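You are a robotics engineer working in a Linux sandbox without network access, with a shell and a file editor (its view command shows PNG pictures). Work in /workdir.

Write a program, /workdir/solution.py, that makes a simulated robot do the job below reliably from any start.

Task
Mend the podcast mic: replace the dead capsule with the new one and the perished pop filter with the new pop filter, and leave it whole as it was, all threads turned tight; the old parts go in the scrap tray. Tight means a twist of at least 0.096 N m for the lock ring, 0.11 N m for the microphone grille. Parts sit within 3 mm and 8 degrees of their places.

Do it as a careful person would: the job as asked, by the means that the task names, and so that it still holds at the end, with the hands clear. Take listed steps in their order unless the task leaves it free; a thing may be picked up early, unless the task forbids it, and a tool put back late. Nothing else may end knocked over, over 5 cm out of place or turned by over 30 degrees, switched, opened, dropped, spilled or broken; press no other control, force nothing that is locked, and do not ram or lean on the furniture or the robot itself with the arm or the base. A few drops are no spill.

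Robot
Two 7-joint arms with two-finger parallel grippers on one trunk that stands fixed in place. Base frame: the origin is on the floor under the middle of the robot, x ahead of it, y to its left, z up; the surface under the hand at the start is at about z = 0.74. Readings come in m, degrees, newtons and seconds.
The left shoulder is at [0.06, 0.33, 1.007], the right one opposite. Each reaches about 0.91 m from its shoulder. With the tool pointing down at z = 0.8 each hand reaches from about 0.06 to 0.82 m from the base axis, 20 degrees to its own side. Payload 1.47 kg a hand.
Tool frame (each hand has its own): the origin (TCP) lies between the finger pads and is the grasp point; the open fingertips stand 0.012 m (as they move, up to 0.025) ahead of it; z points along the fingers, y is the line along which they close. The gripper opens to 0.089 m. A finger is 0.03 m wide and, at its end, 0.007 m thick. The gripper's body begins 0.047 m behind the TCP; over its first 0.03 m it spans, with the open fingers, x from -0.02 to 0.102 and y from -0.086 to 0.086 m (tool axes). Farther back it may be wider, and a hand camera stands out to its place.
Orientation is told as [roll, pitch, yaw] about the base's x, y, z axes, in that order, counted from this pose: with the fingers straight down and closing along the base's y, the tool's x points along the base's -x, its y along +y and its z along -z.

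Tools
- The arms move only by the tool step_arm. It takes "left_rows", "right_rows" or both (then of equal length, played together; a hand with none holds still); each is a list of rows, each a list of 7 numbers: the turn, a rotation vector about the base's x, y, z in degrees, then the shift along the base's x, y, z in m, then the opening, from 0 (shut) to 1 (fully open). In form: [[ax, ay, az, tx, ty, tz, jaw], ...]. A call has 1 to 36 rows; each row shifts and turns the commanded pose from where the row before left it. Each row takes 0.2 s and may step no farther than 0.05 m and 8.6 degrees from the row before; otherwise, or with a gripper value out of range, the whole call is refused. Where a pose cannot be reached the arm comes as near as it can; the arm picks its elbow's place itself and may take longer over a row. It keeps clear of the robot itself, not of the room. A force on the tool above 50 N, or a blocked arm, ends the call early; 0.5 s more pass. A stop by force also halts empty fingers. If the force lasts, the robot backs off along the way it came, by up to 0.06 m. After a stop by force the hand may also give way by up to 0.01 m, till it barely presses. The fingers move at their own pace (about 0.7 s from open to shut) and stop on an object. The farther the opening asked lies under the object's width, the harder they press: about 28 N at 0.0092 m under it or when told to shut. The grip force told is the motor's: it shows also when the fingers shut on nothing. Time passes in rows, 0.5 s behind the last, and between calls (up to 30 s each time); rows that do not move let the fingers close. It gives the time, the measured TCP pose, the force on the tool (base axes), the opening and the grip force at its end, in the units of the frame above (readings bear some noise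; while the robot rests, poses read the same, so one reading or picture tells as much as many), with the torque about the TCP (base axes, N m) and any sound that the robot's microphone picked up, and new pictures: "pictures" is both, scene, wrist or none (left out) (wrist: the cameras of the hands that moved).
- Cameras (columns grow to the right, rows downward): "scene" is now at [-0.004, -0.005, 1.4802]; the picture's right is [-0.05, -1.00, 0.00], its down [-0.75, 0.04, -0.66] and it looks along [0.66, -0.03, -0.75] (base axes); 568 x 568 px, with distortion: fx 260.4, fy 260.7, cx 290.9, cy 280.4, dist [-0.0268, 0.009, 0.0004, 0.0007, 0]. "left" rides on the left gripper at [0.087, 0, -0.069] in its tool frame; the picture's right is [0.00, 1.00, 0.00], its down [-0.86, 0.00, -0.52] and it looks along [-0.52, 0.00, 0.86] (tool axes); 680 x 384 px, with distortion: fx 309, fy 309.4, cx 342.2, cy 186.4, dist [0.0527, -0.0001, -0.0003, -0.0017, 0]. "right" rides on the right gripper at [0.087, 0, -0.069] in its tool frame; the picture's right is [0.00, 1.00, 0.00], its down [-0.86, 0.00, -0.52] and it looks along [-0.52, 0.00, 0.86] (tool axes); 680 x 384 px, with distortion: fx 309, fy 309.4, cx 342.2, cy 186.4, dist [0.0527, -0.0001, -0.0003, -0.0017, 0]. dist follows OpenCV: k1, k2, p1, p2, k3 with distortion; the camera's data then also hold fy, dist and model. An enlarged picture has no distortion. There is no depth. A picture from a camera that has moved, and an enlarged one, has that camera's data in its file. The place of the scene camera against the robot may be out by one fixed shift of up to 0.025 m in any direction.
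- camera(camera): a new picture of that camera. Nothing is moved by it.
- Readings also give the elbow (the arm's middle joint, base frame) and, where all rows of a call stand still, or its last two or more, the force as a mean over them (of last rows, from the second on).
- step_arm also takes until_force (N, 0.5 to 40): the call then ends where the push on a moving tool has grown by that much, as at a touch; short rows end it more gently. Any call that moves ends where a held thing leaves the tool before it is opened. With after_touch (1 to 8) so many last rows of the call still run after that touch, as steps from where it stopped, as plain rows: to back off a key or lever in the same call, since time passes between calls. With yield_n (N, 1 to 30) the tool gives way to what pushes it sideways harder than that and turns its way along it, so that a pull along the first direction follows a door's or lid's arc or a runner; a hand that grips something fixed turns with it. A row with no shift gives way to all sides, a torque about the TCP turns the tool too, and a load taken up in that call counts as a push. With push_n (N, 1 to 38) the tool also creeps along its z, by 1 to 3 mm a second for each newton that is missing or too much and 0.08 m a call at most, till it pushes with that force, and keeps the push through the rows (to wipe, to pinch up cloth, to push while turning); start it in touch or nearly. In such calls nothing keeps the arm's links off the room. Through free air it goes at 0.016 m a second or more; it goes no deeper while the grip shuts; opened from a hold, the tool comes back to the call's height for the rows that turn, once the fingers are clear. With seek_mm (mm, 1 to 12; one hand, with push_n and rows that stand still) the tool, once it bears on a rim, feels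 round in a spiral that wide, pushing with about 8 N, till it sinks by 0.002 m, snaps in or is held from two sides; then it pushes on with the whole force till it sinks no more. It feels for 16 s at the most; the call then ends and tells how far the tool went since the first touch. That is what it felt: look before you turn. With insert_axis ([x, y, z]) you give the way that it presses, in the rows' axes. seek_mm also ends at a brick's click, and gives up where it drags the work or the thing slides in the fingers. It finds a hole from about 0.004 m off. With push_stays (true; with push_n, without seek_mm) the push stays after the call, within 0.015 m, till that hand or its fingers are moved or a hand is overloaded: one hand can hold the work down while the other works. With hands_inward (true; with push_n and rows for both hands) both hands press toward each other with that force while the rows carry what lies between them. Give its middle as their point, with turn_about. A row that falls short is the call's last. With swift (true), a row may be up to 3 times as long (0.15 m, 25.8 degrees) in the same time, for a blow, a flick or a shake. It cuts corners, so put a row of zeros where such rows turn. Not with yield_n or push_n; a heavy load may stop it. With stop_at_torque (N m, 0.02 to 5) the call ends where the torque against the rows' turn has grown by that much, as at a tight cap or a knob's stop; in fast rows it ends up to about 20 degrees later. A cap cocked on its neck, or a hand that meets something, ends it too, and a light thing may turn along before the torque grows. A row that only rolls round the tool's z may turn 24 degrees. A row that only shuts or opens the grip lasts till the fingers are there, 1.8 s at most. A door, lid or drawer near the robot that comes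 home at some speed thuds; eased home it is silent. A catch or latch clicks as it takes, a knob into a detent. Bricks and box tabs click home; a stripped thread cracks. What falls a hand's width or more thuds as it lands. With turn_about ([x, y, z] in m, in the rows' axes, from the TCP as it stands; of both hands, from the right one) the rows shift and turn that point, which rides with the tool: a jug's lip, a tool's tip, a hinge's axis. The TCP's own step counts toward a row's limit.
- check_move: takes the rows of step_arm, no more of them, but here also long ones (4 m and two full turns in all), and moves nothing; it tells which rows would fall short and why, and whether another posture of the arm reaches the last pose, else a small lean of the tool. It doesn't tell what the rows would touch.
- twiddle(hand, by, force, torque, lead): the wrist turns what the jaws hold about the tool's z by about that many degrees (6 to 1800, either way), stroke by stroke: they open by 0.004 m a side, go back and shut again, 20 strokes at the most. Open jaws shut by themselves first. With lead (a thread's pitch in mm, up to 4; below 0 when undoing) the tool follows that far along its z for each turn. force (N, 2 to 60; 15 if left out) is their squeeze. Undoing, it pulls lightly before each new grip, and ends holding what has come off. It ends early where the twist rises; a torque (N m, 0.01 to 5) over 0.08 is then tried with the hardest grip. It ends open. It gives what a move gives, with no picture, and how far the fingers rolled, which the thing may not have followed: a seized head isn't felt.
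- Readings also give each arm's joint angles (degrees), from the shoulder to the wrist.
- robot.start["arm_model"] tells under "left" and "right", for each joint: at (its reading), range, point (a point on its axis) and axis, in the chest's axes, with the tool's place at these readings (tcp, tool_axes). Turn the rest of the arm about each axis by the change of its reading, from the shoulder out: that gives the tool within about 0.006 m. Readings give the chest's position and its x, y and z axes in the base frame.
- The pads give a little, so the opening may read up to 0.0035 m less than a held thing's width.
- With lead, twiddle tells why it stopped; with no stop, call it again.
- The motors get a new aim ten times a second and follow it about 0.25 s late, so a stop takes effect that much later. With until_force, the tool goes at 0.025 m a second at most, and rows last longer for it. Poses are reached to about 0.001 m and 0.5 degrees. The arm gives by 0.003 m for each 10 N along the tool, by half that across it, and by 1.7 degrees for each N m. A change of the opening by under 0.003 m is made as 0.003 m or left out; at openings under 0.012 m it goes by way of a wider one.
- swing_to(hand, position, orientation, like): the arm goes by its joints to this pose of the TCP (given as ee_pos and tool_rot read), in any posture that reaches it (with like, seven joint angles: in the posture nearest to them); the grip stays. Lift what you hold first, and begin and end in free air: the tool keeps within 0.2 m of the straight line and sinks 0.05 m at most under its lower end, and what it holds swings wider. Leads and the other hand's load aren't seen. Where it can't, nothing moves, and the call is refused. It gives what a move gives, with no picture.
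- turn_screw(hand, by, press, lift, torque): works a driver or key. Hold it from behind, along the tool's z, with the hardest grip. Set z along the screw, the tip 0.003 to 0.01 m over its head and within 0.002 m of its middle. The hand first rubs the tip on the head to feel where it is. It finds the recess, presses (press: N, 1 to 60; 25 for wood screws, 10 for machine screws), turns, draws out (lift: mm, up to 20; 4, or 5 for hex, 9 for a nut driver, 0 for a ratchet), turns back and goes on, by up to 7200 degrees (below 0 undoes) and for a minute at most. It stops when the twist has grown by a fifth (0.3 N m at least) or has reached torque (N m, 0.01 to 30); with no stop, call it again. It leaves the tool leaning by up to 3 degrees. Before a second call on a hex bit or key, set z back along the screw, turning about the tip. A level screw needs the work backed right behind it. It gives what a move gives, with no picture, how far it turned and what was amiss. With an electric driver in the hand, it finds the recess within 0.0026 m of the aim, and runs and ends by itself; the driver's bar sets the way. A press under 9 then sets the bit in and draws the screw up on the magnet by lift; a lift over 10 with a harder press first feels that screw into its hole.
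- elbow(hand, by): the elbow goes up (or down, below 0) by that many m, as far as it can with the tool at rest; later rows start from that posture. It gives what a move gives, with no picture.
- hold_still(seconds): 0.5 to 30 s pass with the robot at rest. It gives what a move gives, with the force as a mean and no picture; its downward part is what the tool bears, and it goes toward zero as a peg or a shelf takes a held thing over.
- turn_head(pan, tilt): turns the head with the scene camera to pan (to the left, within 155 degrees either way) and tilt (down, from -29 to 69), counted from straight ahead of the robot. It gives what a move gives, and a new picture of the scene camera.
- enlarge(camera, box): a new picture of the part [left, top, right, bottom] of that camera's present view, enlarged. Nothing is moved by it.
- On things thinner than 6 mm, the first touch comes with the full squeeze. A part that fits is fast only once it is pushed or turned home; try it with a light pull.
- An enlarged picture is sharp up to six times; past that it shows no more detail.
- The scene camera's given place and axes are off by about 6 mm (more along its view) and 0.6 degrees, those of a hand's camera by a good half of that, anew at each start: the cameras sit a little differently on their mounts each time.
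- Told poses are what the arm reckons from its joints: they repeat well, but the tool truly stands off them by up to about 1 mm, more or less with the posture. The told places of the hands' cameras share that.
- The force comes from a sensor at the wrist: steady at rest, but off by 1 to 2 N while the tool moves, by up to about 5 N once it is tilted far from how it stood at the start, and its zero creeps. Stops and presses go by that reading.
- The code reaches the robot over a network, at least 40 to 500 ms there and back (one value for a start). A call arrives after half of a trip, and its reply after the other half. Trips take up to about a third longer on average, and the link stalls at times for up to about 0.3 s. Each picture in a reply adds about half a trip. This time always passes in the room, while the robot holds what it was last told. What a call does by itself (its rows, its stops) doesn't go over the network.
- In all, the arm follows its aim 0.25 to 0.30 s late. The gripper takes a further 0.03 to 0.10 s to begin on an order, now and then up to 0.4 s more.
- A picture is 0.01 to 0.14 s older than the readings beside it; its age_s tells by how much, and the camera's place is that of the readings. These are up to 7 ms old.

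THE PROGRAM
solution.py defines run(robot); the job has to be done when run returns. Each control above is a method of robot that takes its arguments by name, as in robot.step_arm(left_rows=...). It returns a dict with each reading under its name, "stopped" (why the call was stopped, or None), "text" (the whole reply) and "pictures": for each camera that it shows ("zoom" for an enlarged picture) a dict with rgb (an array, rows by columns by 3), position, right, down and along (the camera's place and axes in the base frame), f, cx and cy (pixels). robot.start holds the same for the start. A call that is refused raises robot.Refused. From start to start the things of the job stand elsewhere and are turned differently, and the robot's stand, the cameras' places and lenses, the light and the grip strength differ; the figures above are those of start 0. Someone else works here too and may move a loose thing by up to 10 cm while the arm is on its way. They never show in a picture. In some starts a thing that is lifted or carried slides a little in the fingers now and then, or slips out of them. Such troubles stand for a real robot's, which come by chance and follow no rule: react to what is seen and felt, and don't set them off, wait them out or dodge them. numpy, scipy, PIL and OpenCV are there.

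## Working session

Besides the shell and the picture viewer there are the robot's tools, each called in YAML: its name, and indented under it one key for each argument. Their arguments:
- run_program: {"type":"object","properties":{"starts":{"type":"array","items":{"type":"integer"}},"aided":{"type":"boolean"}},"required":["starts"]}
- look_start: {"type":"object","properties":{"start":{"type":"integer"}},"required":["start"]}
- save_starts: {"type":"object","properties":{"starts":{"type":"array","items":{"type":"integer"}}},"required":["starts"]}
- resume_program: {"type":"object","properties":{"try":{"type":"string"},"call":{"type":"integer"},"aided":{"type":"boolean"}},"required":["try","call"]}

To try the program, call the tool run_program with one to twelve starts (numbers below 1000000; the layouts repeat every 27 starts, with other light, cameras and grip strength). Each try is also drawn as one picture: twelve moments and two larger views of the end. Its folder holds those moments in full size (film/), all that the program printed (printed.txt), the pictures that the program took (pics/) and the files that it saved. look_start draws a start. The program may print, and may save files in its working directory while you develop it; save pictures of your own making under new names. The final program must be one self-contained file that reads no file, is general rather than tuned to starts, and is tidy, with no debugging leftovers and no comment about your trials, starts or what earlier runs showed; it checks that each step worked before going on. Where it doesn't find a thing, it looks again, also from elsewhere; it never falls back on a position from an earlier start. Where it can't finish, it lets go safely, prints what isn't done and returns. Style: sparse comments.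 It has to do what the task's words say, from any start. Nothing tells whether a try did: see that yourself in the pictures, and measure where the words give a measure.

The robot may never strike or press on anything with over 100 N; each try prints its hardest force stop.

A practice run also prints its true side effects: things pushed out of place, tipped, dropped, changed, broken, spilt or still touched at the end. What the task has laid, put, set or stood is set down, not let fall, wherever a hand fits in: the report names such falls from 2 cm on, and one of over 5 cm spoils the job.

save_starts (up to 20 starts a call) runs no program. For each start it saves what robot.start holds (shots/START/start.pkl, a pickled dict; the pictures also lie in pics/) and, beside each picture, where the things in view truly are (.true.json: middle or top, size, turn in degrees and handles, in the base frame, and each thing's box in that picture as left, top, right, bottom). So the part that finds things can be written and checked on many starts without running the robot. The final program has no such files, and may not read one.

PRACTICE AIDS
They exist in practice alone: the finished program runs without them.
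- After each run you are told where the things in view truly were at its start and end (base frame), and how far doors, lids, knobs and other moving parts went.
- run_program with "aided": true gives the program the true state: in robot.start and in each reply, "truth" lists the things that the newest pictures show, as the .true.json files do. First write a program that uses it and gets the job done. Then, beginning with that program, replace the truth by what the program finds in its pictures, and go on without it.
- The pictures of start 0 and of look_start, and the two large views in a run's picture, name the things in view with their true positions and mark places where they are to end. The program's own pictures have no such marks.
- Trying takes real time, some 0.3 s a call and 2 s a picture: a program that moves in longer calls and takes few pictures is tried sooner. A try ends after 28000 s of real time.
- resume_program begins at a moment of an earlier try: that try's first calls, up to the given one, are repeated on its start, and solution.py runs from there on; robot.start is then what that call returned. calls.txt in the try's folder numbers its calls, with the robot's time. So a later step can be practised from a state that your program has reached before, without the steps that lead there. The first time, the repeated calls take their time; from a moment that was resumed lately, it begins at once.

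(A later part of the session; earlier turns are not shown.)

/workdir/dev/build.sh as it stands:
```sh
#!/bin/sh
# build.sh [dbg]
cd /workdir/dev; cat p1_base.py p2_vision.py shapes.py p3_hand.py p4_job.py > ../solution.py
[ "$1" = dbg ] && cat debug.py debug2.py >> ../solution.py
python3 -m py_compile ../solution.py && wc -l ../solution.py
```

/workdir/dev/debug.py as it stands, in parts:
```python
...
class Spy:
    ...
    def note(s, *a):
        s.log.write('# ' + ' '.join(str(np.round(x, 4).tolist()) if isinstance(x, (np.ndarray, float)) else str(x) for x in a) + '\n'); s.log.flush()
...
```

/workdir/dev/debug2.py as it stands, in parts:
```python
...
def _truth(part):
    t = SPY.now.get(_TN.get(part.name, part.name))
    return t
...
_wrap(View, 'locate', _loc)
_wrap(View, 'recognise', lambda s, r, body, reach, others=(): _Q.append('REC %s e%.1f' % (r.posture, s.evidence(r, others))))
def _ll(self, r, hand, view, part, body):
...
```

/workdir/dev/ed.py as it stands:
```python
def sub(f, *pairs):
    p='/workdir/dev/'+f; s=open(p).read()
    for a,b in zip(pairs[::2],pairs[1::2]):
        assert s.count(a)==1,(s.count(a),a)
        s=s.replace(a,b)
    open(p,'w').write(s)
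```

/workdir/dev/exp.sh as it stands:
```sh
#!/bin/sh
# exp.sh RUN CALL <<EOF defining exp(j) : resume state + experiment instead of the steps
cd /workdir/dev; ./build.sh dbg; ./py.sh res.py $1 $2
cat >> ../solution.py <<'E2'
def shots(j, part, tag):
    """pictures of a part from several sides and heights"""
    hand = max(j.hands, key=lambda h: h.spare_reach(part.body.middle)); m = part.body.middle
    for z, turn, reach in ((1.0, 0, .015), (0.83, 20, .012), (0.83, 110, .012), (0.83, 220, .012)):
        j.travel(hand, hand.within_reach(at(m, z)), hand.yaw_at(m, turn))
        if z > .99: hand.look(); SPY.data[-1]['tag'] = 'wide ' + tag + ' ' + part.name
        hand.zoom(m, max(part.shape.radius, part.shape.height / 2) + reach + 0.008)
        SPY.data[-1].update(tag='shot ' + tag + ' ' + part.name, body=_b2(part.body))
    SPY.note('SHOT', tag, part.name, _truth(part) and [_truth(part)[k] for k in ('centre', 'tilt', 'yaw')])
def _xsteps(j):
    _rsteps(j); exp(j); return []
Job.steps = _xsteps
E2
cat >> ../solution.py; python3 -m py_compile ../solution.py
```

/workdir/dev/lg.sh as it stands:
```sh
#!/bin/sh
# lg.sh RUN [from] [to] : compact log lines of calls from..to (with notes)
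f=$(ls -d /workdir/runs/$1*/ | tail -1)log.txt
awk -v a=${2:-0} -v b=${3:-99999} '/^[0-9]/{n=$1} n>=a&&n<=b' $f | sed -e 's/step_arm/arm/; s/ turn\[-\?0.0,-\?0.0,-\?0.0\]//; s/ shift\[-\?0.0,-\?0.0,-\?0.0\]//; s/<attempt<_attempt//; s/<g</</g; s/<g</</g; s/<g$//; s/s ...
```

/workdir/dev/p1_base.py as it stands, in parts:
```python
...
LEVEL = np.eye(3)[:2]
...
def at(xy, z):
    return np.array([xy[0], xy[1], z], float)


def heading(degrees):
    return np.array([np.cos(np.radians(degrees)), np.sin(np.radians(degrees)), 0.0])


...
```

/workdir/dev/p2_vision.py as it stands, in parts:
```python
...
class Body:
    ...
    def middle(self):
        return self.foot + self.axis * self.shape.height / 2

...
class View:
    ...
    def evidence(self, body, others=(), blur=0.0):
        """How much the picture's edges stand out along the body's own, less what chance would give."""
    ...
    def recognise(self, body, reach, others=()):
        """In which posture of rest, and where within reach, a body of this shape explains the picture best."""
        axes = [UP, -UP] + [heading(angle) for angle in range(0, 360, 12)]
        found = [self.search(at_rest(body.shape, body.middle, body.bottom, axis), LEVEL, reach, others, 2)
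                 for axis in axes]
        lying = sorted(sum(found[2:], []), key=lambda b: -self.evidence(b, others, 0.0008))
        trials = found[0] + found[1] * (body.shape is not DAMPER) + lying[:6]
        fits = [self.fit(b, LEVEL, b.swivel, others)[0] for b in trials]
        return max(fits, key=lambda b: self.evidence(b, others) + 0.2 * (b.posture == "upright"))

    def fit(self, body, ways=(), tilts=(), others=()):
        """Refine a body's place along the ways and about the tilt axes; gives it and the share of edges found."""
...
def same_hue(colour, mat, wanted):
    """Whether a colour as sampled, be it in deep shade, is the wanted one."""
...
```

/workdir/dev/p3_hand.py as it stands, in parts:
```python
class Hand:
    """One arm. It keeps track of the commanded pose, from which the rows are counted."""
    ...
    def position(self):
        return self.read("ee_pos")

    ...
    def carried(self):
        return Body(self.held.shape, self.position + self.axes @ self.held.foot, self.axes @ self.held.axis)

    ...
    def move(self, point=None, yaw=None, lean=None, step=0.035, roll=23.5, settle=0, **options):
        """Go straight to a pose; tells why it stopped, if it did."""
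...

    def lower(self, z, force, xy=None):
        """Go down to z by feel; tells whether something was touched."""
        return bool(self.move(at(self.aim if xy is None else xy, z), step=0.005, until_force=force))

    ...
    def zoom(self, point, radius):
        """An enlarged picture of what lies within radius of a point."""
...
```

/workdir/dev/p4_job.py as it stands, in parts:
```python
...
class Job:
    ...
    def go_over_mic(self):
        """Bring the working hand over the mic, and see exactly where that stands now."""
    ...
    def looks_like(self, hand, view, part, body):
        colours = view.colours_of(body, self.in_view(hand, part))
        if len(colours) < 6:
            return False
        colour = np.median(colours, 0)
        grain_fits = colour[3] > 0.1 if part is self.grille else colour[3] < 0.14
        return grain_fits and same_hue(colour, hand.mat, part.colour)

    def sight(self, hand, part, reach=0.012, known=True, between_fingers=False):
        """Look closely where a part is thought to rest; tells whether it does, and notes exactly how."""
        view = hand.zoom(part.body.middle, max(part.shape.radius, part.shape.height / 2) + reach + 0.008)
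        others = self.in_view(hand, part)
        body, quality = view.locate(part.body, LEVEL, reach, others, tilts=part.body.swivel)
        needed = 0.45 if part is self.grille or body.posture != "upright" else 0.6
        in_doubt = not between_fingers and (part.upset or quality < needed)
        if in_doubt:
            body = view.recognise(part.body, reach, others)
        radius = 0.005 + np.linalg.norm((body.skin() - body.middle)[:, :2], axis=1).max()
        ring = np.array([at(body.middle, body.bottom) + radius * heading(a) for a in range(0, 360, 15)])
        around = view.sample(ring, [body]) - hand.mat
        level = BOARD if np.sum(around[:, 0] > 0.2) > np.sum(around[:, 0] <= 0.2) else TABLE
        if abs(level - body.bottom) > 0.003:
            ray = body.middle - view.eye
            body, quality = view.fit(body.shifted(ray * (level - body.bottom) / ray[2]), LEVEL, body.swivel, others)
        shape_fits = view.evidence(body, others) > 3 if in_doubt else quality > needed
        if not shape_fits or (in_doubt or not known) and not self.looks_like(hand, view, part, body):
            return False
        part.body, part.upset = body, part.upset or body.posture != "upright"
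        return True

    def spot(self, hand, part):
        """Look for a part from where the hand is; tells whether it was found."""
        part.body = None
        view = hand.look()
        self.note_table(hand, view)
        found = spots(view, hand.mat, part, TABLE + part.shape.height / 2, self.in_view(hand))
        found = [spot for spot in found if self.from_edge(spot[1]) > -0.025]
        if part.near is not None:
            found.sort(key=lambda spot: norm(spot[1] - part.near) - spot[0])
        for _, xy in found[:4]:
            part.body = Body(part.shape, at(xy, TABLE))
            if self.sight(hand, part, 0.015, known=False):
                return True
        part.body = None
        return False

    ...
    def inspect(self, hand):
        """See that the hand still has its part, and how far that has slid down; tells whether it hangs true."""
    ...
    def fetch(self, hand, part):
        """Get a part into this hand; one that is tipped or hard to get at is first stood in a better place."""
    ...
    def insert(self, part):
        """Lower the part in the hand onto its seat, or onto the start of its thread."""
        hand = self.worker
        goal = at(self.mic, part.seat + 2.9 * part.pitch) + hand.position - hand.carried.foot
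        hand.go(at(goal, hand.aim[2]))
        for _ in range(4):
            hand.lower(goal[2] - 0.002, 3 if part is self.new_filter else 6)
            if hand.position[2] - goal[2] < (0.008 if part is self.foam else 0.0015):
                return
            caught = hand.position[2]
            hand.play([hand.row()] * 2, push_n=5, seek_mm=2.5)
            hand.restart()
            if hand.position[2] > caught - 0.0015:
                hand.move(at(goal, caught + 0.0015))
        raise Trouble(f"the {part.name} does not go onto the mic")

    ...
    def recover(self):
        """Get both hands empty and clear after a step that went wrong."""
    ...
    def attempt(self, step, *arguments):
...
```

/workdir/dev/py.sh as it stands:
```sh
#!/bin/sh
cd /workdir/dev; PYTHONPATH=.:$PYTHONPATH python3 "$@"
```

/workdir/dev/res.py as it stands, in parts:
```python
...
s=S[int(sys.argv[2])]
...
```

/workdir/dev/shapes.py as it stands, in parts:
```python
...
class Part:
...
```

```bash
cd /workdir/dev; cat > /tmp/e.py <<'EOF'
from ed import sub
sub('p2_vision.py',
'''        fits = [self.fit(b, LEVEL, b.swivel, others)[0] for b in trials]
        return max(fits, key=lambda b: self.evidence(b, others) + 0.2 * (b.posture == "upright"))
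''','''        fits = [self.fit(b, LEVEL, b.swivel, others) for b in trials]
        return max(fits, key=lambda fit: self.evidence(fit[0], others) + 0.2 * (fit[0].posture == "upright"))
''')
sub('p4_job.py',
'''        colour = np.median(colours, 0)
        grain_fits = colour[3] > 0.1 if part is self.grille else colour[3] < 0.14
        return grain_fits and same_hue(colour, hand.mat, part.colour)
''','''        meshed = np.percentile(colours[:, 3], 90) > 0.16
        return (meshed or part is not self.grille) and same_hue(np.median(colours, 0), hand.mat, part.colour)
''',
'''        view = hand.zoom(part.body.middle, max(part.shape.radius, part.shape.height / 2) + reach + 0.008)
''','''        def fits(body, quality):
            lenient = part is self.grille or body.posture != "upright" and (part.soft or between_fingers)
            return quality > (0.45 if lenient else 0.6)

        view = hand.zoom(part.body.middle, max(part.shape.radius, part.shape.height / 2) + reach + 0.008)
''',
'''        needed = 0.45 if part is self.grille or body.posture != "upright" else 0.6
        in_doubt = not between_fingers and (part.upset or quality < needed)
        if in_doubt:
            body = view.recognise(part.body, reach, others)
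''','''        if not between_fingers and (part.upset or not fits(body, quality)):
            (body, quality), known = view.recognise(part.body, reach, others), False
''',
'''        shape_fits = view.evidence(body, others) > 3 if in_doubt else quality > needed
        if not shape_fits or (in_doubt or not known) and not self.looks_like(hand, view, part, body):
            return False
''','''        known = known or view.evidence(body, others) > 3 and self.looks_like(hand, view, part, body)
        if not (known and fits(body, quality)):
            return False
''','> -0.025]','> -0.015]')
sub('debug2.py',"'REC %s e%.1f' % (r.posture, s.evidence(r, others))","'REC %s q%.2f e%.1f' % (r[0].posture, r[1], s.evidence(r[0], others))")
EOF
./py.sh /tmp/e.py && ./build.sh dbg; ./py.sh res.py 058; grep -n " 1864.0" ../runs/058_start11/calls.txt;  ./exp.sh 058_start11 274 <<'EOF'
def exp(j):
    for k, p in enumerate((j.grille, j.foam)):
        if p.body: p.near = p.body.middle[:2] + 0.07 * heading(130 * k)[:2]
        p.body, p.upset = None, True
        j.attempt(j.put_on, p)
EOF
```

```text
1470 ../solution.py
{2: ('put_on', ['new capsule']), 50: ('put_on', ['damping ring']), 70: ('put_on', ['lock ring']), 172: ('put_on', ['resonator cap']), 193: ('put_on', ['new pop filter']), 274: ('put_on', ['grille'])}
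984:984 1864.0 s step_arm
1470 ../solution.py
('put_on', ['grille'])
```

resume_program:
  try: "058_start11"
  call: 985
  aided: true

```text
start 11: the program ran to its end; ended at 2172 s after 134 calls; force stops 0; side effects: none; picture: runs/059_start11/film.png
truly, at the start (base frame, m): podcast mic middle [0.591, 0.016, 0.795], turned -119.0 degrees; new capsule middle [0.608, -0.216, 0.765], turned 121.0 degrees; new pop filter middle [0.549, -0.224, 0.755], turned 132.0 degrees; foam windshield middle [0.591, 0.016, 0.875], turned -119.0 degrees; microphone grille middle [0.591, 0.016, 0.86], turned -119.0 degrees; scrap top [0.642, 0.258, 0.744], turned -115.0 degrees; scrap tray middle [0.642, 0.258, 0.752], turned -115.0 degrees
truly, at the end (base frame, m): podcast mic middle [0.591, 0.016, 0.795], turned -119.0 degrees; foam windshield middle [0.592, 0.017, 0.875], turned 16.0 degrees; microphone grille middle [0.591, 0.016, 0.86], turned -109.0 degrees; dead capsule middle [0.628, 0.24, 0.763], turned -103.0 degrees; perished pop filter middle [0.661, 0.276, 0.753], turned -99.0 degrees; scrap top [0.643, 0.258, 0.744], turned -115.0 degrees; spares board middle [0.617, -0.292, 0.745], turned -71.0 degrees; scrap tray middle [0.643, 0.258, 0.752], turned -115.0 degrees
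The mic is mended.
t 2172 calls 135 cpu 66
```

```bash
cd /workdir/dev; W=235 ./lg.sh 049_start11 258 285 | sed 's/ j\[[^]]*\]//'; grep -l "does not go onto" ../runs/04[789]*/printed.txt; for d in ../runs/04[89]*/; do echo $d $(grep -c "seek_mm" $d/log.txt) $(grep "seek_mm" $d/log.txt | sed 's/.*jaw\(0.[0-9]*\).*p\[[^,]*,[^,]*,\([^]]*\)\].*/\1@\2/'); done
```

```text
258 482.1 enlarge R box=[226,126,468,262] pic81 @zoom<sight<pick<fetch<put_on
# SIGHT lock ring True [0.4535, 0.1735, 0.74] err[-0.5, -0.5, 0.6] tilt0 q0.86 d[0.4, 0.0, 0.0] t0.0
259 486.7 arm R n12 shift[0.4,0.0,-50.0] jaw0.0510 until_force=5 -> p[0.4535,0.1735,0.7677] r[-0.1,0.0,46.9] F[-0.5,-0.4,-0.4] M[0.05,-0.06,-0.01] gap0.0512 g0.1 @move<lower<pick<fetch<put_on<attempt
260 486.7 enlarge R box=[221,189,475,332] pic82 @zoom<sight<pick<fetch<put_on
# SIGHT lock ring True [0.4531, 0.1732, 0.74] err[-0.9, -0.8, 0.6] tilt0 q0.88 d[-0.4, -0.3, 0.0] t0.0
261 489.7 arm R n1 jaw0.0280 -> p[0.4536,0.1736,0.7681] r[-0.1,0.0,46.9] F[-0.5,-0.1,-0.4] M[0.04,-0.06,-0.01] gap0.0348 g22.1 @jaws<close_on<pick<fetch<put_on<attempt
262 491.1 arm R n3 shift[0.0,0.0,20.0] jaw0.0280 -> p[0.4532,0.1731,0.788] r[-0.1,0.0,46.9] F[-0.6,-0.5,-0.9] M[0.06,-0.08,-0.01] gap0.0348 g21.8 @move<go<pick<fetch<put_on<attempt
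263 493.8 arm R n5 shift[0.0,0.0,125.8] jaw0.0280 -> p[0.4536,0.174,0.9129] r[-0.1,0.0,46.9] F[-0.2,-0.4,-0.4] M[0.05,-0.03,-0.01] gap0.0348 g21.7 @move<go<fly<travel<go_over_mic
264 496.2 arm R n8 turn[0.0,0.0,-29.0] shift[137.6,-157.7,11.3] jaw0.0280 -> p[0.5913,0.0157,0.9244] r[0.1,0.2,18.2] F[-0.5,-0.6,-0.9] M[0.07,-0.07,-0.01] gap0.0348 g21.7 @move<go<fly<travel<go_over_mic
265 496.2 enlarge R box=[169,26,521,225] pic83 @zoom<go_over_mic<put_on
# MIC [0.5913, 0.0157] true [0.591, 0.016, 0.795] yaw -119.0 q0.90 d[0.5, -0.2, 0.0] t0.0
266 496.2 enlarge R box=[179,154,517,345] pic84 @zoom<inspect<put_on
# INSPECT lock ring True held [0.7, 0.0, 28.1] err[-0.4, -0.5, 0.9] tilt0 q0.81 d[-0.0, -0.0, 5.6] t0.4
267 499.8 arm R n2 shift[0.9,0.1,0.0] jaw0.0280 -> p[0.5918,0.0165,0.9251] r[0.1,0.3,18.2] F[-0.5,-0.4,-0.8] M[0.04,-0.06,-0.01] gap0.0348 g22.1 @move<go<insert<put_on
268 503.1 arm R n12 shift[0.0,0.0,-51.2] jaw0.0280 until_force=6 -> p[0.5914,0.0162,0.8814] r[0.0,-0.1,18.2] F[-0.2,-0.9,0.1] M[0.13,-0.04,-0.01] gap0.0335 g20.3 STOP row 12 (right hand): the force on the tool 
269 520.5 arm R n2 jaw0.0280 push_n=5 seek_mm=2.5 -> p[0.5932,0.0164,0.8806] r[0.3,0.1,19.1] F[-2.4,-1.5,6.0] M[0.0,-0.06,-0.04] gap0.0335 g19.6 EXTRA {'the right tool went since the first touch': [0.0014,-0.00
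270 521.8 arm R n2 turn[-0.3,-0.2,0.0] shift[-1.2,-0.5,2.3] jaw0.0280 -> p[0.5922,0.0159,0.8806] r[-0.1,-0.1,19.2] F[2.0,1.3,1.0] M[0.12,-0.07,-0.01] gap0.0335 g19.8 @move<insert<put_on<_attempt2
271 523.1 arm R n2 shift[0.0,0.0,-9.2] jaw0.0280 until_force=6 -> p[0.592,0.0161,0.8805] r[-0.2,0.0,19.1] F[1.5,0.5,-0.1] M[0.13,-0.14,-0.01] gap0.0335 g19.5 STOP row 2 (right hand): the force on the tool chang
272 538.4 arm R n2 jaw0.0280 push_n=5 seek_mm=2.5 -> p[0.5925,0.0162,0.8801] r[-0.5,0.7,18.8] F[0.8,0.4,0.6] M[0.07,-0.04,-0.02] gap0.0335 g20.0 STOP row 2 (right hand): it sank and bears again,or is held from 
273 539.7 arm R n2 turn[0.7,-0.5,-0.0] shift[-0.5,-0.3,1.9] jaw0.0280 -> p[0.592,0.0162,0.8819] r[-0.1,0.1,18.8] F[-0.3,0.0,-0.4] M[-0.01,-0.03,-0.01] gap0.0335 g20.3 @move<insert<put_on<_attempt2
274 541.2 arm R n2 shift[0.0,0.0,-8.3] jaw0.0280 until_force=6 -> p[0.5922,0.0162,0.88] r[-0.1,0.1,18.8] F[-0.3,-0.7,-0.1] M[0.11,-0.05,-0.01] gap0.0335 g19.7 STOP row 2 (right hand): the force on the tool chan
275 548.0 arm R n2 jaw0.0280 push_n=5 seek_mm=2.5 -> p[0.5943,0.0181,0.8803] r[-0.4,0.2,18.6] F[-1.1,-1.3,-0.2] M[0.01,0.0,-0.01] gap0.0335 g20.1 STOP row 2 (right hand): it sank and bears again,or is held from
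276 549.3 arm R n2 turn[0.4,-0.1,-0.0] shift[-2.3,-2.2,1.2] jaw0.0280 -> p[0.5924,0.0159,0.881] r[0.0,-0.3,18.6] F[-0.4,-0.7,-0.8] M[0.11,-0.06,-0.01] gap0.0335 g19.5 @move<insert<put_on<_attempt2
277 550.7 arm R n2 shift[0.0,0.0,-7.8] jaw0.0280 until_force=6 -> p[0.5929,0.0164,0.8794] r[0.0,-0.3,18.6] F[-0.3,-0.5,0.1] M[0.06,-0.05,-0.01] gap0.0335 g20.4 STOP row 2 (right hand): the force on the tool cha
278 557.4 arm R n2 jaw0.0280 push_n=5 seek_mm=2.5 -> p[0.5941,0.0178,0.8792] r[-0.2,0.1,18.4] F[-0.8,-1.2,0.5] M[0.05,-0.09,-0.01] gap0.0335 g20.2 STOP row 2 (right hand): it sank and bears again,or is held fro
279 558.6 arm R n2 turn[0.2,-0.0,-0.0] shift[-2.1,-1.9,1.7] jaw0.0280 -> p[0.5914,0.0163,0.8805] r[-0.2,0.0,18.4] F[-0.8,-0.9,-0.6] M[0.11,-0.1,-0.01] gap0.0335 g20.2 @move<insert<put_on<_attempt2
280 558.6 enlarge R box=[179,154,517,345] pic85 @zoom<inspect<recover
# INSPECT lock ring True held [0.7, -0.0, 25.9] err[-0.2, 0.0, -1.8] tilt12 q0.58 d[-0.0, -0.0, 7.4] t0.3
281 561.3 arm R n5 turn[0.2,0.1,0.0] shift[0.0,0.0,31.2] jaw0.0280 -> p[0.5923,0.0158,0.9117] r[0.3,-0.1,18.4] F[-0.6,-0.7,-0.7] M[0.1,-0.08,-0.02] gap0.0335 g20.2 @move<go<recover<_attempt2
282 563.5 arm R n6 turn[-0.2,0.0,1.2] shift[-49.1,131.1,0.1] jaw0.0280 -> p[0.5426,0.1468,0.9123] r[0.0,-0.1,19.7] F[-0.5,-0.5,-0.6] M[0.07,-0.06,-0.01] gap0.0335 g19.5 @move<go<fly<travel<set_down<park
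283 563.5 camera R pic86 @look<set_down<park<recover<attempt
284 563.5 enlarge R box=[176,156,519,350] pic87 @zoom<inspect<set_down<park
# INSPECT lock ring True held [0.7, -0.0, 25.9] err[0.0, 0.6, -1.0] tilt12 q0.46 d[-0.3, -0.1, 5.5] t1.4
285 566.8 arm R n4 shift[0.2,0.1,-74.0] jaw0.0280 -> p[0.5427,0.1468,0.8379] r[0.0,0.0,19.7] F[-0.3,-0.6,-0.8] M[0.08,-0.04,-0.01] gap0.0335 g19.8 @move<go<set_down<park<recover
../runs/047_start1/printed.txt
../runs/049_start11/printed.txt
../runs/048_start0/ 2 0.0140@0.8809 0.0280@0.8753
../runs/048_start2/ 0
../runs/048_start3/ 1 0.0280@0.8753
../runs/048_start4/ 1 0.0346@0.8588
../runs/048_start5/ 0
../runs/048_start6/ 0
../runs/049_start10/ 0
../runs/049_start11/ 5 0.0140@0.8817 0.0280@0.8806 0.0280@0.8801 0.0280@0.8803 0.0280@0.8792
../runs/049_start12/ 0
../runs/049_start6/ 0
../runs/049_start7/ 2 0.0280@0.8748 0.0346@0.8895
../runs/049_start8/ 0
../runs/049_start9/ 1 0.0280@0.8752
```

```bash
cd /workdir/dev; for r in 048_start4 049_start7; do n=$(grep "jaw0.0346 push_n" ../runs/$r/log.txt | head -1 | cut -d' ' -f1); W=330 ./lg.sh $r $((n-4)) $((n+6)) | sed 's/ j\[[^]]*\]//'; echo; done; diff <(sed -n '/def insert/,/def press_home/p' ../runs/048_start4/solution.py) <(sed -n '/def insert/,/def press_home/p' p4_job.py); grep -h "jaw0.0346 until_force=[36].*insert" ../runs/04[89]*/log.txt | sed 's/ j\[[^]]*\]//' | cut -c1-200
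```

```text
337 587.9 enlarge L box=[175,16,544,224] pic102 @zoom<go_over_mic<put_on
# MIC [0.6183, 0.0276] true [0.618, 0.027, 0.795] yaw -50.0 q0.95 d[-0.5, 0.4, 0.0] t0.0
338 587.9 enlarge L box=[204,150,554,348] pic103 @zoom<inspect<put_on
# INSPECT new pop filter True held [-0.2, -0.0, 29.3] err[0.6, 0.1, -0.3] tilt0 q0.76 d[-0.1, 0.0, 4.7] t0.7 | col[-0.37, 0.46, -0.63, 0.01] n62 True
339 590.5 arm L n2 shift[-0.7,0.4,0.0] jaw0.0346 -> p[0.6187,0.0273,0.925] r[0.0,-0.1,-13.5] F[0.5,0.1,-0.6] M[-0.01,0.07,0.0] gap0.0344 g0.2 @move<go<insert<put_on
340 592.9 arm L n8 shift[0.0,0.0,-32.6] jaw0.0346 until_force=3 -> p[0.6182,0.0274,0.9033] r[0.0,-0.1,-13.5] F[0.1,-0.1,-0.6] M[0.01,0.02,0.0] gap0.0344 g0.3 STOP row 8 (left hand): the force on the tool changed by as much as was asked; the commanded pose now lies on the row's line,as far along as the 
341 604.7 arm L n2 jaw0.0346 push_n=5 seek_mm=2.5 -> p[0.6161,0.0275,0.8588] r[0.0,0.2,-13.5] F[0.6,-0.1,0.7] M[-0.02,0.02,0.0] gap0.0344 g0.9 STOP row 2 (left hand): it sank and bears again,or is held from two sides; the commanded pose is now the measured one EXTRA {'the left tool went since the first
342 606.3 arm L n8 turn[-0.0,-0.2,-0.0] shift[0.0,0.0,33.5] jaw0.0346 until_force=3 -> p[0.6162,0.0275,0.8618] r[-0.1,0.0,-13.5] F[0.8,0.0,0.9] M[0.06,0.02,0.01] gap0.0344 g1.2 STOP row 4 (left hand): the force on the tool changed by as much as was asked; the commanded pose now lies on the row's line,a
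343 607.5 arm L n1 jaw0.0520 -> p[0.6159,0.0277,0.8598] r[0.0,0.2,-13.5] F[0.3,0.1,-0.4] M[-0.02,0.04,0.01] gap0.0517 g0.0 @jaws<put_on<_attempt2
344 609.2 arm L n4 turn[0.1,-0.0,-0.0] shift[2.1,0.1,68.2] jaw0.0520 -> p[0.6173,0.0278,0.9279] r[0.1,-0.2,-13.5] F[-0.2,0.1,-0.9] M[-0.01,-0.02,0.01] gap0.0517 g0.1 @move<go<put_on<_attempt2
345 609.2 enlarge L box=[242,135,503,282] pic104 @zoom<seen_on_mic<put_on
# ONMIC new pop filter -0.0001 err[1.3, 0.6, 0.0] tilt0 q0.60 d[0.0, 0.0, -3.1] t0.0 | col[-0.39, 0.47, -0.58, 0.01] n72 True
# ==== STEP put_on grille t 609.2 call 346
346 611.9 arm L n5 turn[-0.0,0.2,0.8] shift[-137.8,-22.3,-8.4] jaw0.0624 -> p[0.48,0.0055,0.9191] r[0.0,0.0,-12.8] F[0.3,0.6,-1.1] M[-0.08,0.05,0.0] gap0.0624 g0.0 @move<go<fly<travel<pick<fetch
347 613.5 arm L n4 shift[-0.1,0.0,-82.6] jaw0.0624 -> p[0.4806,0.0057,0.8369] r[-0.1,0.2,-12.9] F[0.3,0.1,-0.4] M[-0.02,0.04,0.0] gap0.0624 g0.0 @move<go<fly<travel<pick<fetch

324 572.9 enlarge R box=[157,9,535,222] pic93 @zoom<go_over_mic<put_on
# MIC [0.5501, -0.0372] true [0.55, -0.037, 0.795] yaw -32.0 q0.96 d[-0.1, -0.2, 0.0] t0.0
325 572.9 enlarge R box=[169,145,537,353] pic94 @zoom<inspect<put_on
# INSPECT new pop filter True held [-0.6, -0.0, 29.4] err[-0.4, 0.1, 0.8] tilt0 q0.64 d[-0.1, -0.0, 4.6] t0.6 | col[-0.37, 0.48, -0.6, 0.01] n63 True
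326 575.4 arm R n2 shift[-0.7,-0.4,0.0] jaw0.0346 -> p[0.5492,-0.037,0.9251] r[0.3,-0.1,16.3] F[-0.7,0.6,0.1] M[-0.09,-0.12,-0.01] gap0.0328 g0.9 @move<go<insert<put_on
327 577.6 arm R n8 shift[0.0,0.0,-32.7] jaw0.0346 until_force=3 -> p[0.5499,-0.0374,0.9052] r[-0.2,0.1,16.3] F[-0.4,0.5,0.4] M[-0.06,-0.09,0.01] gap0.0336 g2.5 STOP row 7 (right hand): the force on the tool changed by as much as was asked; the commanded pose now lies on the row's line,as far along as the
328 595.0 arm R n2 jaw0.0346 push_n=5 seek_mm=2.5 -> p[0.5503,-0.0395,0.8895] r[-0.1,0.0,16.4] F[-2.3,2.0,6.1] M[0.05,-0.06,0.03] gap0.0348 g1.5 EXTRA {'the right tool went since the first touch': [-0.0001,-0.0021,-0.0149]} @insert<put_on<_attempt2
329 596.2 arm R n2 turn[0.1,0.0,-0.0] shift[0.0,0.0,2.9] jaw0.0346 until_force=3 -> p[0.5502,-0.0397,0.8896] r[0.0,0.0,16.3] F[-0.6,2.9,1.9] M[0.01,-0.11,-0.01] gap0.0348 g1.1 @move<lower<insert<put_on
330 597.4 arm R n1 jaw0.0520 -> p[0.5502,-0.0407,0.8896] r[0.0,0.0,16.3] F[-0.6,0.3,0.4] M[-0.06,-0.11,0.0] gap0.052 g0.2 @jaws<put_on<_attempt2
331 598.7 arm R n3 shift[-0.2,2.3,37.6] jaw0.0520 -> p[0.5501,-0.0382,0.9273] r[-0.1,0.1,16.3] F[-0.4,0.5,0.2] M[-0.08,-0.08,0.0] gap0.052 g0.1 @move<go<put_on<_attempt2
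332 598.7 enlarge R box=[216,128,490,283] pic95 @zoom<seen_on_mic<put_on
# ONMIC new pop filter -0.0003 err[0.1, 1.8, 0.0] tilt0 q0.98 d[0.4, -1.5, -3.3] t0.0 | col[-0.41, 0.5, -0.5, 0.01] n72 True
# ==== STEP put_on grille t 598.7 call 333
333 601.5 arm R n6 turn[0.1,-0.1,3.6] shift[-87.9,109.8,-7.9] jaw0.0624 -> p[0.4623,0.0712,0.9192] r[-0.1,0.1,19.9] F[-0.7,0.5,0.3] M[-0.09,-0.12,0.0] gap0.062 g0.1 @move<go<fly<travel<pick<fetch
334 603.3 arm R n5 turn[0.1,-0.0,0.0] shift[0.0,0.2,-82.7] jaw0.0624 -> p[0.4621,0.0721,0.8367] r[0.0,0.2,19.9] F[-0.4,0.4,0.5] M[-0.07,-0.08,0.0] gap0.062 g0.1 @move<go<fly<travel<pick<fetch

375 618.7 step_arm R n8 turn[0.0,-0.0,0.0] shift[0.0,0.0,-33.0] jaw0.0346 until_force=3 -> p[0.6612,-0.0133,0.8927] r[-0.1,0.1,13.0] F[0.4,0.1,2.0] M[0.03,0.05,0.01] gap0.0343 g0.9 @move<lower<insert<
365 560.3 step_arm L n8 turn[0.0,-0.0,-0.0] shift[0.0,0.0,-32.5] jaw0.0346 until_force=3 -> p[0.6108,0.0366,0.8923] r[-0.1,0.1,-12.9] F[-0.2,-0.2,0.6] M[0.01,-0.07,0.03] gap0.0351 g0.4 @move<lower<ins
340 592.9 step_arm L n8 turn[0.0,0.0,-0.0] shift[0.0,0.0,-32.6] jaw0.0346 until_force=3 -> p[0.6182,0.0274,0.9033] r[0.0,-0.1,-13.5] F[0.1,-0.1,-0.6] M[0.01,0.02,0.0] gap0.0344 g0.3 STOP stopped in ro
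342 606.3 step_arm L n8 turn[-0.0,-0.2,-0.0] shift[0.0,0.0,33.5] jaw0.0346 until_force=3 -> p[0.6162,0.0275,0.8618] r[-0.1,0.0,-13.5] F[0.8,0.0,0.9] M[0.06,0.02,0.01] gap0.0344 g1.2 STOP stopped in ro
336 620.2 step_arm R n7 turn[0.0,-0.0,-0.0] shift[0.0,0.0,-29.0] jaw0.0346 until_force=3 -> p[0.4929,0.0433,0.897] r[-0.1,0.2,25.6] F[0.5,-0.4,0.3] M[0.07,0.08,-0.01] gap0.0352 g0.5 STOP stopped in ro
331 555.7 step_arm L n8 turn[-0.0,0.0,0.0] shift[0.0,0.0,-33.0] jaw0.0346 until_force=3 -> p[0.6019,0.0598,0.8923] r[0.3,-0.2,-11.1] F[0.3,0.6,0.4] M[-0.12,0.03,0.03] gap0.0352 g0.9 @move<lower<insert
377 746.2 step_arm R n7 turn[0.0,-0.0,-0.0] shift[0.0,0.0,-28.9] jaw0.0346 until_force=3 -> p[0.5916,0.0166,0.8969] r[-0.1,0.1,18.1] F[-1.0,-0.2,0.4] M[0.0,-0.12,0.0] gap0.0351 g0.3 @move<lower<insert
354 697.7 step_arm L n8 turn[-0.0,0.0,0.0] shift[0.0,0.0,-32.8] jaw0.0346 until_force=3 -> p[0.6378,0.098,0.8924] r[0.1,-0.1,-6.8] F[-0.2,0.7,1.5] M[0.01,-0.05,0.0] gap0.0346 g0.8 @move<lower<insert<p
327 577.6 step_arm R n8 turn[-0.0,0.0,-0.0] shift[0.0,0.0,-32.7] jaw0.0346 until_force=3 -> p[0.5499,-0.0374,0.9052] r[-0.2,0.1,16.3] F[-0.4,0.5,0.4] M[-0.06,-0.09,0.01] gap0.0336 g2.5 STOP stopped in
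329 596.2 step_arm R n2 turn[0.1,0.0,-0.0] shift[0.0,0.0,2.9] jaw0.0346 until_force=3 -> p[0.5502,-0.0397,0.8896] r[0.0,0.0,16.3] F[-0.6,2.9,1.9] M[0.01,-0.11,-0.01] gap0.0348 g1.1 @move<lower<insert<
332 591.4 step_arm R n8 turn[-0.0,0.0,-0.0] shift[0.0,0.0,-31.1] jaw0.0346 until_force=3 -> p[0.653,-0.0969,0.8968] r[0.1,-0.1,6.6] F[1.1,-0.1,-0.4] M[0.03,0.17,0.02] gap0.0348 g1.1 STOP stopped in ro
334 557.8 step_arm R n7 turn[0.0,-0.0,0.0] shift[0.0,0.0,-28.3] jaw0.0346 until_force=3 -> p[0.5742,-0.1074,0.8974] r[0.0,0.0,8.3] F[-0.4,-0.3,2.5] M[-0.12,-0.04,0.0] gap0.0343 g1.3 @move<lower<insert
```

```bash
cd /workdir/dev; cat > /tmp/e.py <<'EOF'
from ed import sub
sub('p3_hand.py',
'''    def lower(self, z, force, xy=None):''','''    def lower(self, z, force, xy=None, step=0.005):''',
'''step=0.005, until_force=force))''','''step=step, until_force=force))''')
sub('p4_job.py',
'''            hand.lower(goal[2] - 0.002, 3 if part is self.new_filter else 6)
            if hand.position[2] - goal[2] < (0.008 if part is self.foam else 0.0015):
                return
            caught = hand.position[2]
''','''            hand.lower(goal[2] - 0.002, 3 if part is self.new_filter else 6, step=0.002)
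            caught = hand.position[2]
            if caught - goal[2] < (0.008 if part is self.foam else 0.0015):
                return
            if part.soft:
                continue
''')
EOF
./py.sh /tmp/e.py && ./exp.sh 049_start11 253 <<'EOF'
_lower = Hand.lower
def exp(j):
    h, p = j.worker, j.lock
    for off in ((1.2, 0), (-1.2, 0), (0, 1.2), (0, -1.2), (1.2, 1.2), (-1.2, -1.2)):
        for sp in (0.002, 0.005):
            Hand.lower = lambda s, z, f, xy=None, step=0.005: _lower(s, z, f, xy, sp if step == 0.002 else step)
            j.fetch(h, p); j.go_over_mic()
            if not j.inspect(h):
                j.recover(); j.fetch(h, p); j.go_over_mic(); j.inspect(h)
            m = j.mic; j.mic = m + np.array(off) / 1000; n, t = SPY.n, SPY.t
            try: j.insert(p); ok = True
            except Trouble: ok = False
            j.mic = m; n = SPY.n - n; t = SPY.t - t
            h.move(at(h.position, 0.925), step=0.005); h.zoom(h.carried.middle, 0.04)
            print(off, sp, ok, 'calls', n, 't %.0f' % t, 'tilt', _truth(p)['tilt'], 'mic', _truth(Part('podcast mic', None, 0, 0, 0, 0, 0)) and SPY.now['podcast mic']['centre'])
            SPY.note('RESULT', off, sp, ok)
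            if not ok: j.recover()
EOF
./py.sh res.py 049_start11
```

```text
1472 ../solution.py
{2: ('get_ready', []), 30: ('take_off', ['foam windshield']), 47: ('take_off', ['grille']), 79: ('take_off', ['perished pop filter']), 98: ('take_off', ['resonator cap']), 116: ('take_off', ['lock ring']), 149: ('take_off', ['damping ring']), 165: ('take_off', ['dead capsule']), 181: ('scrap', ['dead capsule']), 199: ('scrap', ['perished pop filter']), 217: ('put_on', ['new capsule']), 237: ('put_on', ['damping ring']), 254: ('put_on', ['lock ring']), 343: ('put_on', ['resonator cap']), 362: ('put_on', ['new pop filter']), 380: ('put_on', ['grille']), 417: ('put_on', ['foam windshield'])}Traceback (most recent call last):
  File "/workdir/dev/res.py", line 5, in <module>
    s=S[int(sys.argv[2])]
      ~^^^^^^^^^^^^^^^^^^
KeyError: 253
```

```bash
cd /workdir/dev; sed -n '/^_lower = Hand.lower/,$p' ../solution.py > /tmp/x.py; wc -l /tmp/x.py; ./exp.sh 049_start11 254 < /tmp/x.py; grep -c "_rsteps" ../solution.py; W=100 ./lg.sh 049_start11 253 255; sed -n 251,256p ../runs/049_start11/calls.txt
```

```text
17 /tmp/x.py
1472 ../solution.py
('put_on', ['lock ring'])
3
253 474.9 arm R n3 shift[0.0,-0.2,43.7] jaw0.0436 -> p[0.5911,0.0154,0.9215] r[0.3,-0.1,18.1] F[-0.3
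254 474.9 enlarge R box=[232,133,461,262] pic80 @zoom<seen_on_mic<put_on
# ONMIC damping ring 0.0011 err[-0.9, -0.2, 0.1] tilt0 q0.95 d[0.1, -0.3, -1.9] t0.0 | col[-0.44, -0
# ==== STEP put_on lock ring t 474.9 call 255
255 478.5 arm R n7 turn[-0.0,0.0,29.0] shift[-138.0,157.8,-10.1] jaw0.0510 -> p[0.4539,0.1735,0.9106
251 471.6 s step_arm
252 473.4 s step_arm
253 474.9 s step_arm
254 475.2 s enlarge
255 478.5 s step_arm
256 480.1 s step_arm
```

resume_program:
  try: "049_start11"
  call: 254
  aided: true

```text
start 11: the program ran to its end; ended at 964 s after 197 calls; force stops 0; side effects: mc ring is still touched; picture: runs/060_start11/film.png
truly, at the start (base frame, m): podcast mic middle [0.591, 0.016, 0.795], turned -119.0 degrees; new capsule middle [0.608, -0.216, 0.765], turned 121.0 degrees; new pop filter middle [0.549, -0.224, 0.755], turned 132.0 degrees; foam windshield middle [0.591, 0.016, 0.875], turned -119.0 degrees; microphone grille middle [0.591, 0.016, 0.86], turned -119.0 degrees; scrap top [0.642, 0.258, 0.744], turned -115.0 degrees; scrap tray middle [0.642, 0.258, 0.752], turned -115.0 degrees
truly, at the end (base frame, m): podcast mic middle [0.589, 0.016, 0.795], turned -118.0 degrees; new capsule middle [0.589, 0.016, 0.855], turned -155.0 degrees; damping ring middle [0.589, 0.016, 0.857], turned -88.0 degrees; resonator cap middle [0.52, -0.105, 0.745], turned 46.0 degrees; new pop filter middle [0.549, -0.224, 0.755], turned 132.0 degrees; foam windshield middle [0.463, 0.077, 0.768], turned -118.0 degrees; lock ring middle [0.401, -0.381, 1.016], turned 60.0 degrees; microphone grille middle [0.462, -0.039, 0.773], turned 11.0 degrees; dead capsule middle [0.627, 0.24, 0.763], turned -103.0 degrees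; perished pop filter middle [0.66, 0.276, 0.753], turned -99.0 degrees; scrap top [0.642, 0.258, 0.744], turned -115.0 degrees; spares board middle [0.617, -0.292, 0.745], turned -71.0 degrees; scrap tray middle [0.642, 0.258, 0.752], turned -115.0 degrees
(1.2, 0) 0.002 True calls 4 t 14 tilt 0 mic [0.591, 0.016, 0.795]
(1.2, 0) 0.005 False calls 12 t 51 tilt 9 mic [0.591, 0.016, 0.795]
(-1.2, 0) 0.002 False calls 10 t 53 tilt 10 mic [0.591, 0.016, 0.795]
(-1.2, 0) 0.005 True calls 2 t 6 tilt 0 mic [0.591, 0.016, 0.795]
(0, 1.2) 0.002 True calls 9 t 38 tilt 0 mic [0.591, 0.016, 0.795]
(0, 1.2) 0.005 True calls 4 t 14 tilt 0 mic [0.591, 0.016, 0.795]
(0, -1.2) 0.002 True calls 6 t 26 tilt 0 mic [0.591, 0.016, 0.795]
(0, -1.2) 0.005 True calls 4 t 12 tilt 0 mic [0.591, 0.016, 0.795]
(1.2, 1.2) 0.002 True calls 6 t 23 tilt 0 mic [0.591, 0.016, 0.795]
(1.2, 1.2) 0.005 True calls 6 t 29 tilt 0 mic [0.589, 0.016, 0.795]
(-1.2, -1.2) 0.002 True calls 6 t 25 tilt 0 mic [0.589, 0.016, 0.795]
(-1.2, -1.2) 0.005 True calls 4 t 13 tilt 0 mic [0.589, 0.016, 0.795]
The mic is mended.
t 963 calls 198 cpu 27
```

```bash
cd /workdir/dev; ./build.sh dbg; mkdir -p bak2; cp p*.py shapes.py debug*.py bak2/
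```

```text
1472 ../solution.py
```

run_program:
  starts: [12,13,14,15]
  aided: true

```text
start 12: the program ran to its end; ended at 743 s after 392 calls; force stops 0; side effects: none; picture: runs/061_start12/film.png
truly, at the start (base frame, m): podcast mic middle [0.48, -0.022, 0.795], turned -39.0 degrees; new capsule middle [0.582, -0.273, 0.765], turned -163.0 degrees; new pop filter middle [0.612, -0.206, 0.755], turned -3.0 degrees; foam windshield middle [0.48, -0.022, 0.875], turned -39.0 degrees; microphone grille middle [0.48, -0.022, 0.86], turned -39.0 degrees; scrap top [0.557, 0.282, 0.744], turned -71.0 degrees; spares board middle [0.577, -0.301, 0.745], turned -85.0 degrees; scrap tray middle [0.557, 0.282, 0.752], turned -71.0 degrees
truly, at the end (base frame, m): podcast mic middle [0.48, -0.022, 0.795], turned -39.0 degrees; damping ring middle [0.48, -0.023, 0.857], turned -37.0 degrees; foam windshield middle [0.481, -0.023, 0.875], turned -30.0 degrees; microphone grille middle [0.48, -0.022, 0.86], turned 95.0 degrees; dead capsule middle [0.57, 0.256, 0.763], turned -8.0 degrees; perished pop filter middle [0.549, 0.3, 0.753], turned 54.0 degrees; scrap top [0.557, 0.282, 0.744], turned -71.0 degrees; scrap tray middle [0.557, 0.282, 0.752], turned -71.0 degrees; spares board middle [0.577, -0.301, 0.745], turned -85.0 degrees; red tour t-shirt middle [0.55, 0.701, 0.781], its own corners (two of the hem, then the upper outer ends) [[0.414, 0.745, 0.742], [0.55, 0.719, 0.741], [0.464, 0.624, 0.743], [0.48, 0.779, 0.741]], the middle of its top edge [0.689, 0.692, 0.749], 13% lying open
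The mic is mended.
t 743 calls 393 cpu 47

start 13: the program ran to its end; ended at 697 s after 397 calls; force stops 0; side effects: none; picture: runs/061_start13/film.png
truly, at the start (base frame, m): podcast mic middle [0.585, -0.075, 0.795], turned -111.0 degrees; new capsule middle [0.732, -0.259, 0.765], turned -136.0 degrees; new pop filter middle [0.628, -0.243, 0.755], turned -91.0 degrees; foam windshield middle [0.585, -0.075, 0.875], turned -111.0 degrees; microphone grille middle [0.585, -0.075, 0.86], turned -111.0 degrees; scrap top [0.67, 0.227, 0.744], turned -127.0 degrees
truly, at the end (base frame, m): podcast mic middle [0.585, -0.076, 0.795], turned -111.0 degrees; foam windshield middle [0.585, -0.077, 0.875], turned -117.0 degrees; microphone grille middle [0.585, -0.076, 0.86], turned 27.0 degrees; dead capsule middle [0.666, 0.203, 0.763], turned -93.0 degrees; perished pop filter middle [0.682, 0.249, 0.753], turned -69.0 degrees; scrap top [0.67, 0.227, 0.744], turned -127.0 degrees; spares board middle [0.67, -0.347, 0.745], turned -90.0 degrees; scrap tray middle [0.67, 0.227, 0.752], turned -127.0 degrees; red tour t-shirt middle [0.65, 0.651, 0.781], its own corners (two of the hem, then the upper outer ends) [[0.514, 0.695, 0.742], [0.65, 0.669, 0.741], [0.564, 0.574, 0.743], [0.58, 0.73, 0.741]], the middle of its top edge [0.789, 0.642, 0.749], 13% lying open
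The mic is mended.
t 697 calls 398 cpu 50

start 14: the program ran to its end; ended at 718 s after 388 calls; force stops 0; side effects: none; picture: runs/061_start14/film.png
truly, at the start (base frame, m): podcast mic middle [0.658, 0.016, 0.795], turned -94.0 degrees; new capsule middle [0.624, -0.26, 0.765], turned -81.0 degrees; new pop filter middle [0.549, -0.44, 0.755], turned 136.0 degrees; foam windshield middle [0.658, 0.016, 0.875], turned -94.0 degrees; microphone grille middle [0.658, 0.016, 0.86], turned -94.0 degrees; scrap top [0.642, 0.219, 0.744], turned -118.0 degrees; scrap tray middle [0.642, 0.219, 0.752], turned -118.0 degrees; spares board middle [0.582, -0.381, 0.745], turned -93.0 degrees
truly, at the end (base frame, m): podcast mic middle [0.658, 0.016, 0.795], turned -94.0 degrees; foam windshield middle [0.658, 0.017, 0.875], turned -113.0 degrees; microphone grille middle [0.658, 0.016, 0.86], turned 92.0 degrees; dead capsule middle [0.627, 0.248, 0.763], turned -4.0 degrees; perished pop filter middle [0.64, 0.201, 0.753], turned -68.0 degrees; scrap top [0.642, 0.219, 0.744], turned -118.0 degrees; spares board middle [0.582, -0.381, 0.745], turned -93.0 degrees; scrap tray middle [0.642, 0.219, 0.752], turned -118.0 degrees; red tour t-shirt middle [0.6, 0.651, 0.781], its own corners (two of the hem, then the upper outer ends) [[0.464, 0.695, 0.742], [0.6, 0.669, 0.741], [0.514, 0.574, 0.743], [0.53, 0.729, 0.741]], the middle of its top edge [0.739, 0.642, 0.749], 13% lying open
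The mic is mended.
t 718 calls 389 cpu 57

start 15: the program ran to its end; ended at 554 s after 260 calls; force stops 0; side effects: none; picture: runs/061_start15/film.png
truly, at the start (base frame, m): podcast mic middle [0.643, 0.018, 0.795], turned -50.0 degrees; new capsule middle [0.796, -0.171, 0.759], turned -102.0 degrees; new pop filter middle [0.743, -0.204, 0.755], turned 94.0 degrees; foam windshield middle [0.643, 0.018, 0.875], turned -50.0 degrees; microphone grille middle [0.643, 0.018, 0.86], turned -50.0 degrees; scrap top [0.744, 0.24, 0.744], turned -71.0 degrees
truly, at the end (base frame, m): podcast mic middle [0.643, 0.018, 0.795], turned -51.0 degrees; new capsule middle [0.796, -0.171, 0.759], turned -102.0 degrees; damping ring middle [0.548, 0.123, 0.744], turned -41.0 degrees; resonator cap middle [0.57, -0.099, 0.745], turned -58.0 degrees; new pop filter middle [0.743, -0.204, 0.755], turned 94.0 degrees; foam windshield middle [0.633, 0.159, 0.768], turned -27.0 degrees; lock ring middle [0.633, 0.353, 0.75], turned 172.0 degrees; microphone grille middle [0.606, 0.258, 0.773], turned 166.0 degrees; dead capsule middle [0.747, 0.266, 0.763], turned 62.0 degrees; perished pop filter middle [0.75, 0.219, 0.753], turned -22.0 degrees; scrap top [0.744, 0.24, 0.744], turned -71.0 degrees; spares board middle [0.7, -0.295, 0.745], turned -90.0 degrees
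Trouble: the right hand did not get to [ 0.79  -0.171  1.   ]
Trouble: the right hand did not get to [ 0.789 -0.171  0.79 ]
Trouble: the fingers are not round the new capsule
Trouble: the right hand did not get to [ 0.789 -0.171  0.79 ]
Trouble: the right hand did not get to [ 0.789 -0.171  0.79 ]
Trouble: the fingers are not round the new capsule
Not done: fit the new capsule; fit the damping ring; fit the lock ring; fit the resonator cap; fit the new pop filter; fit the grille; fit the foam windshield
t 554 calls 261 cpu 82
```

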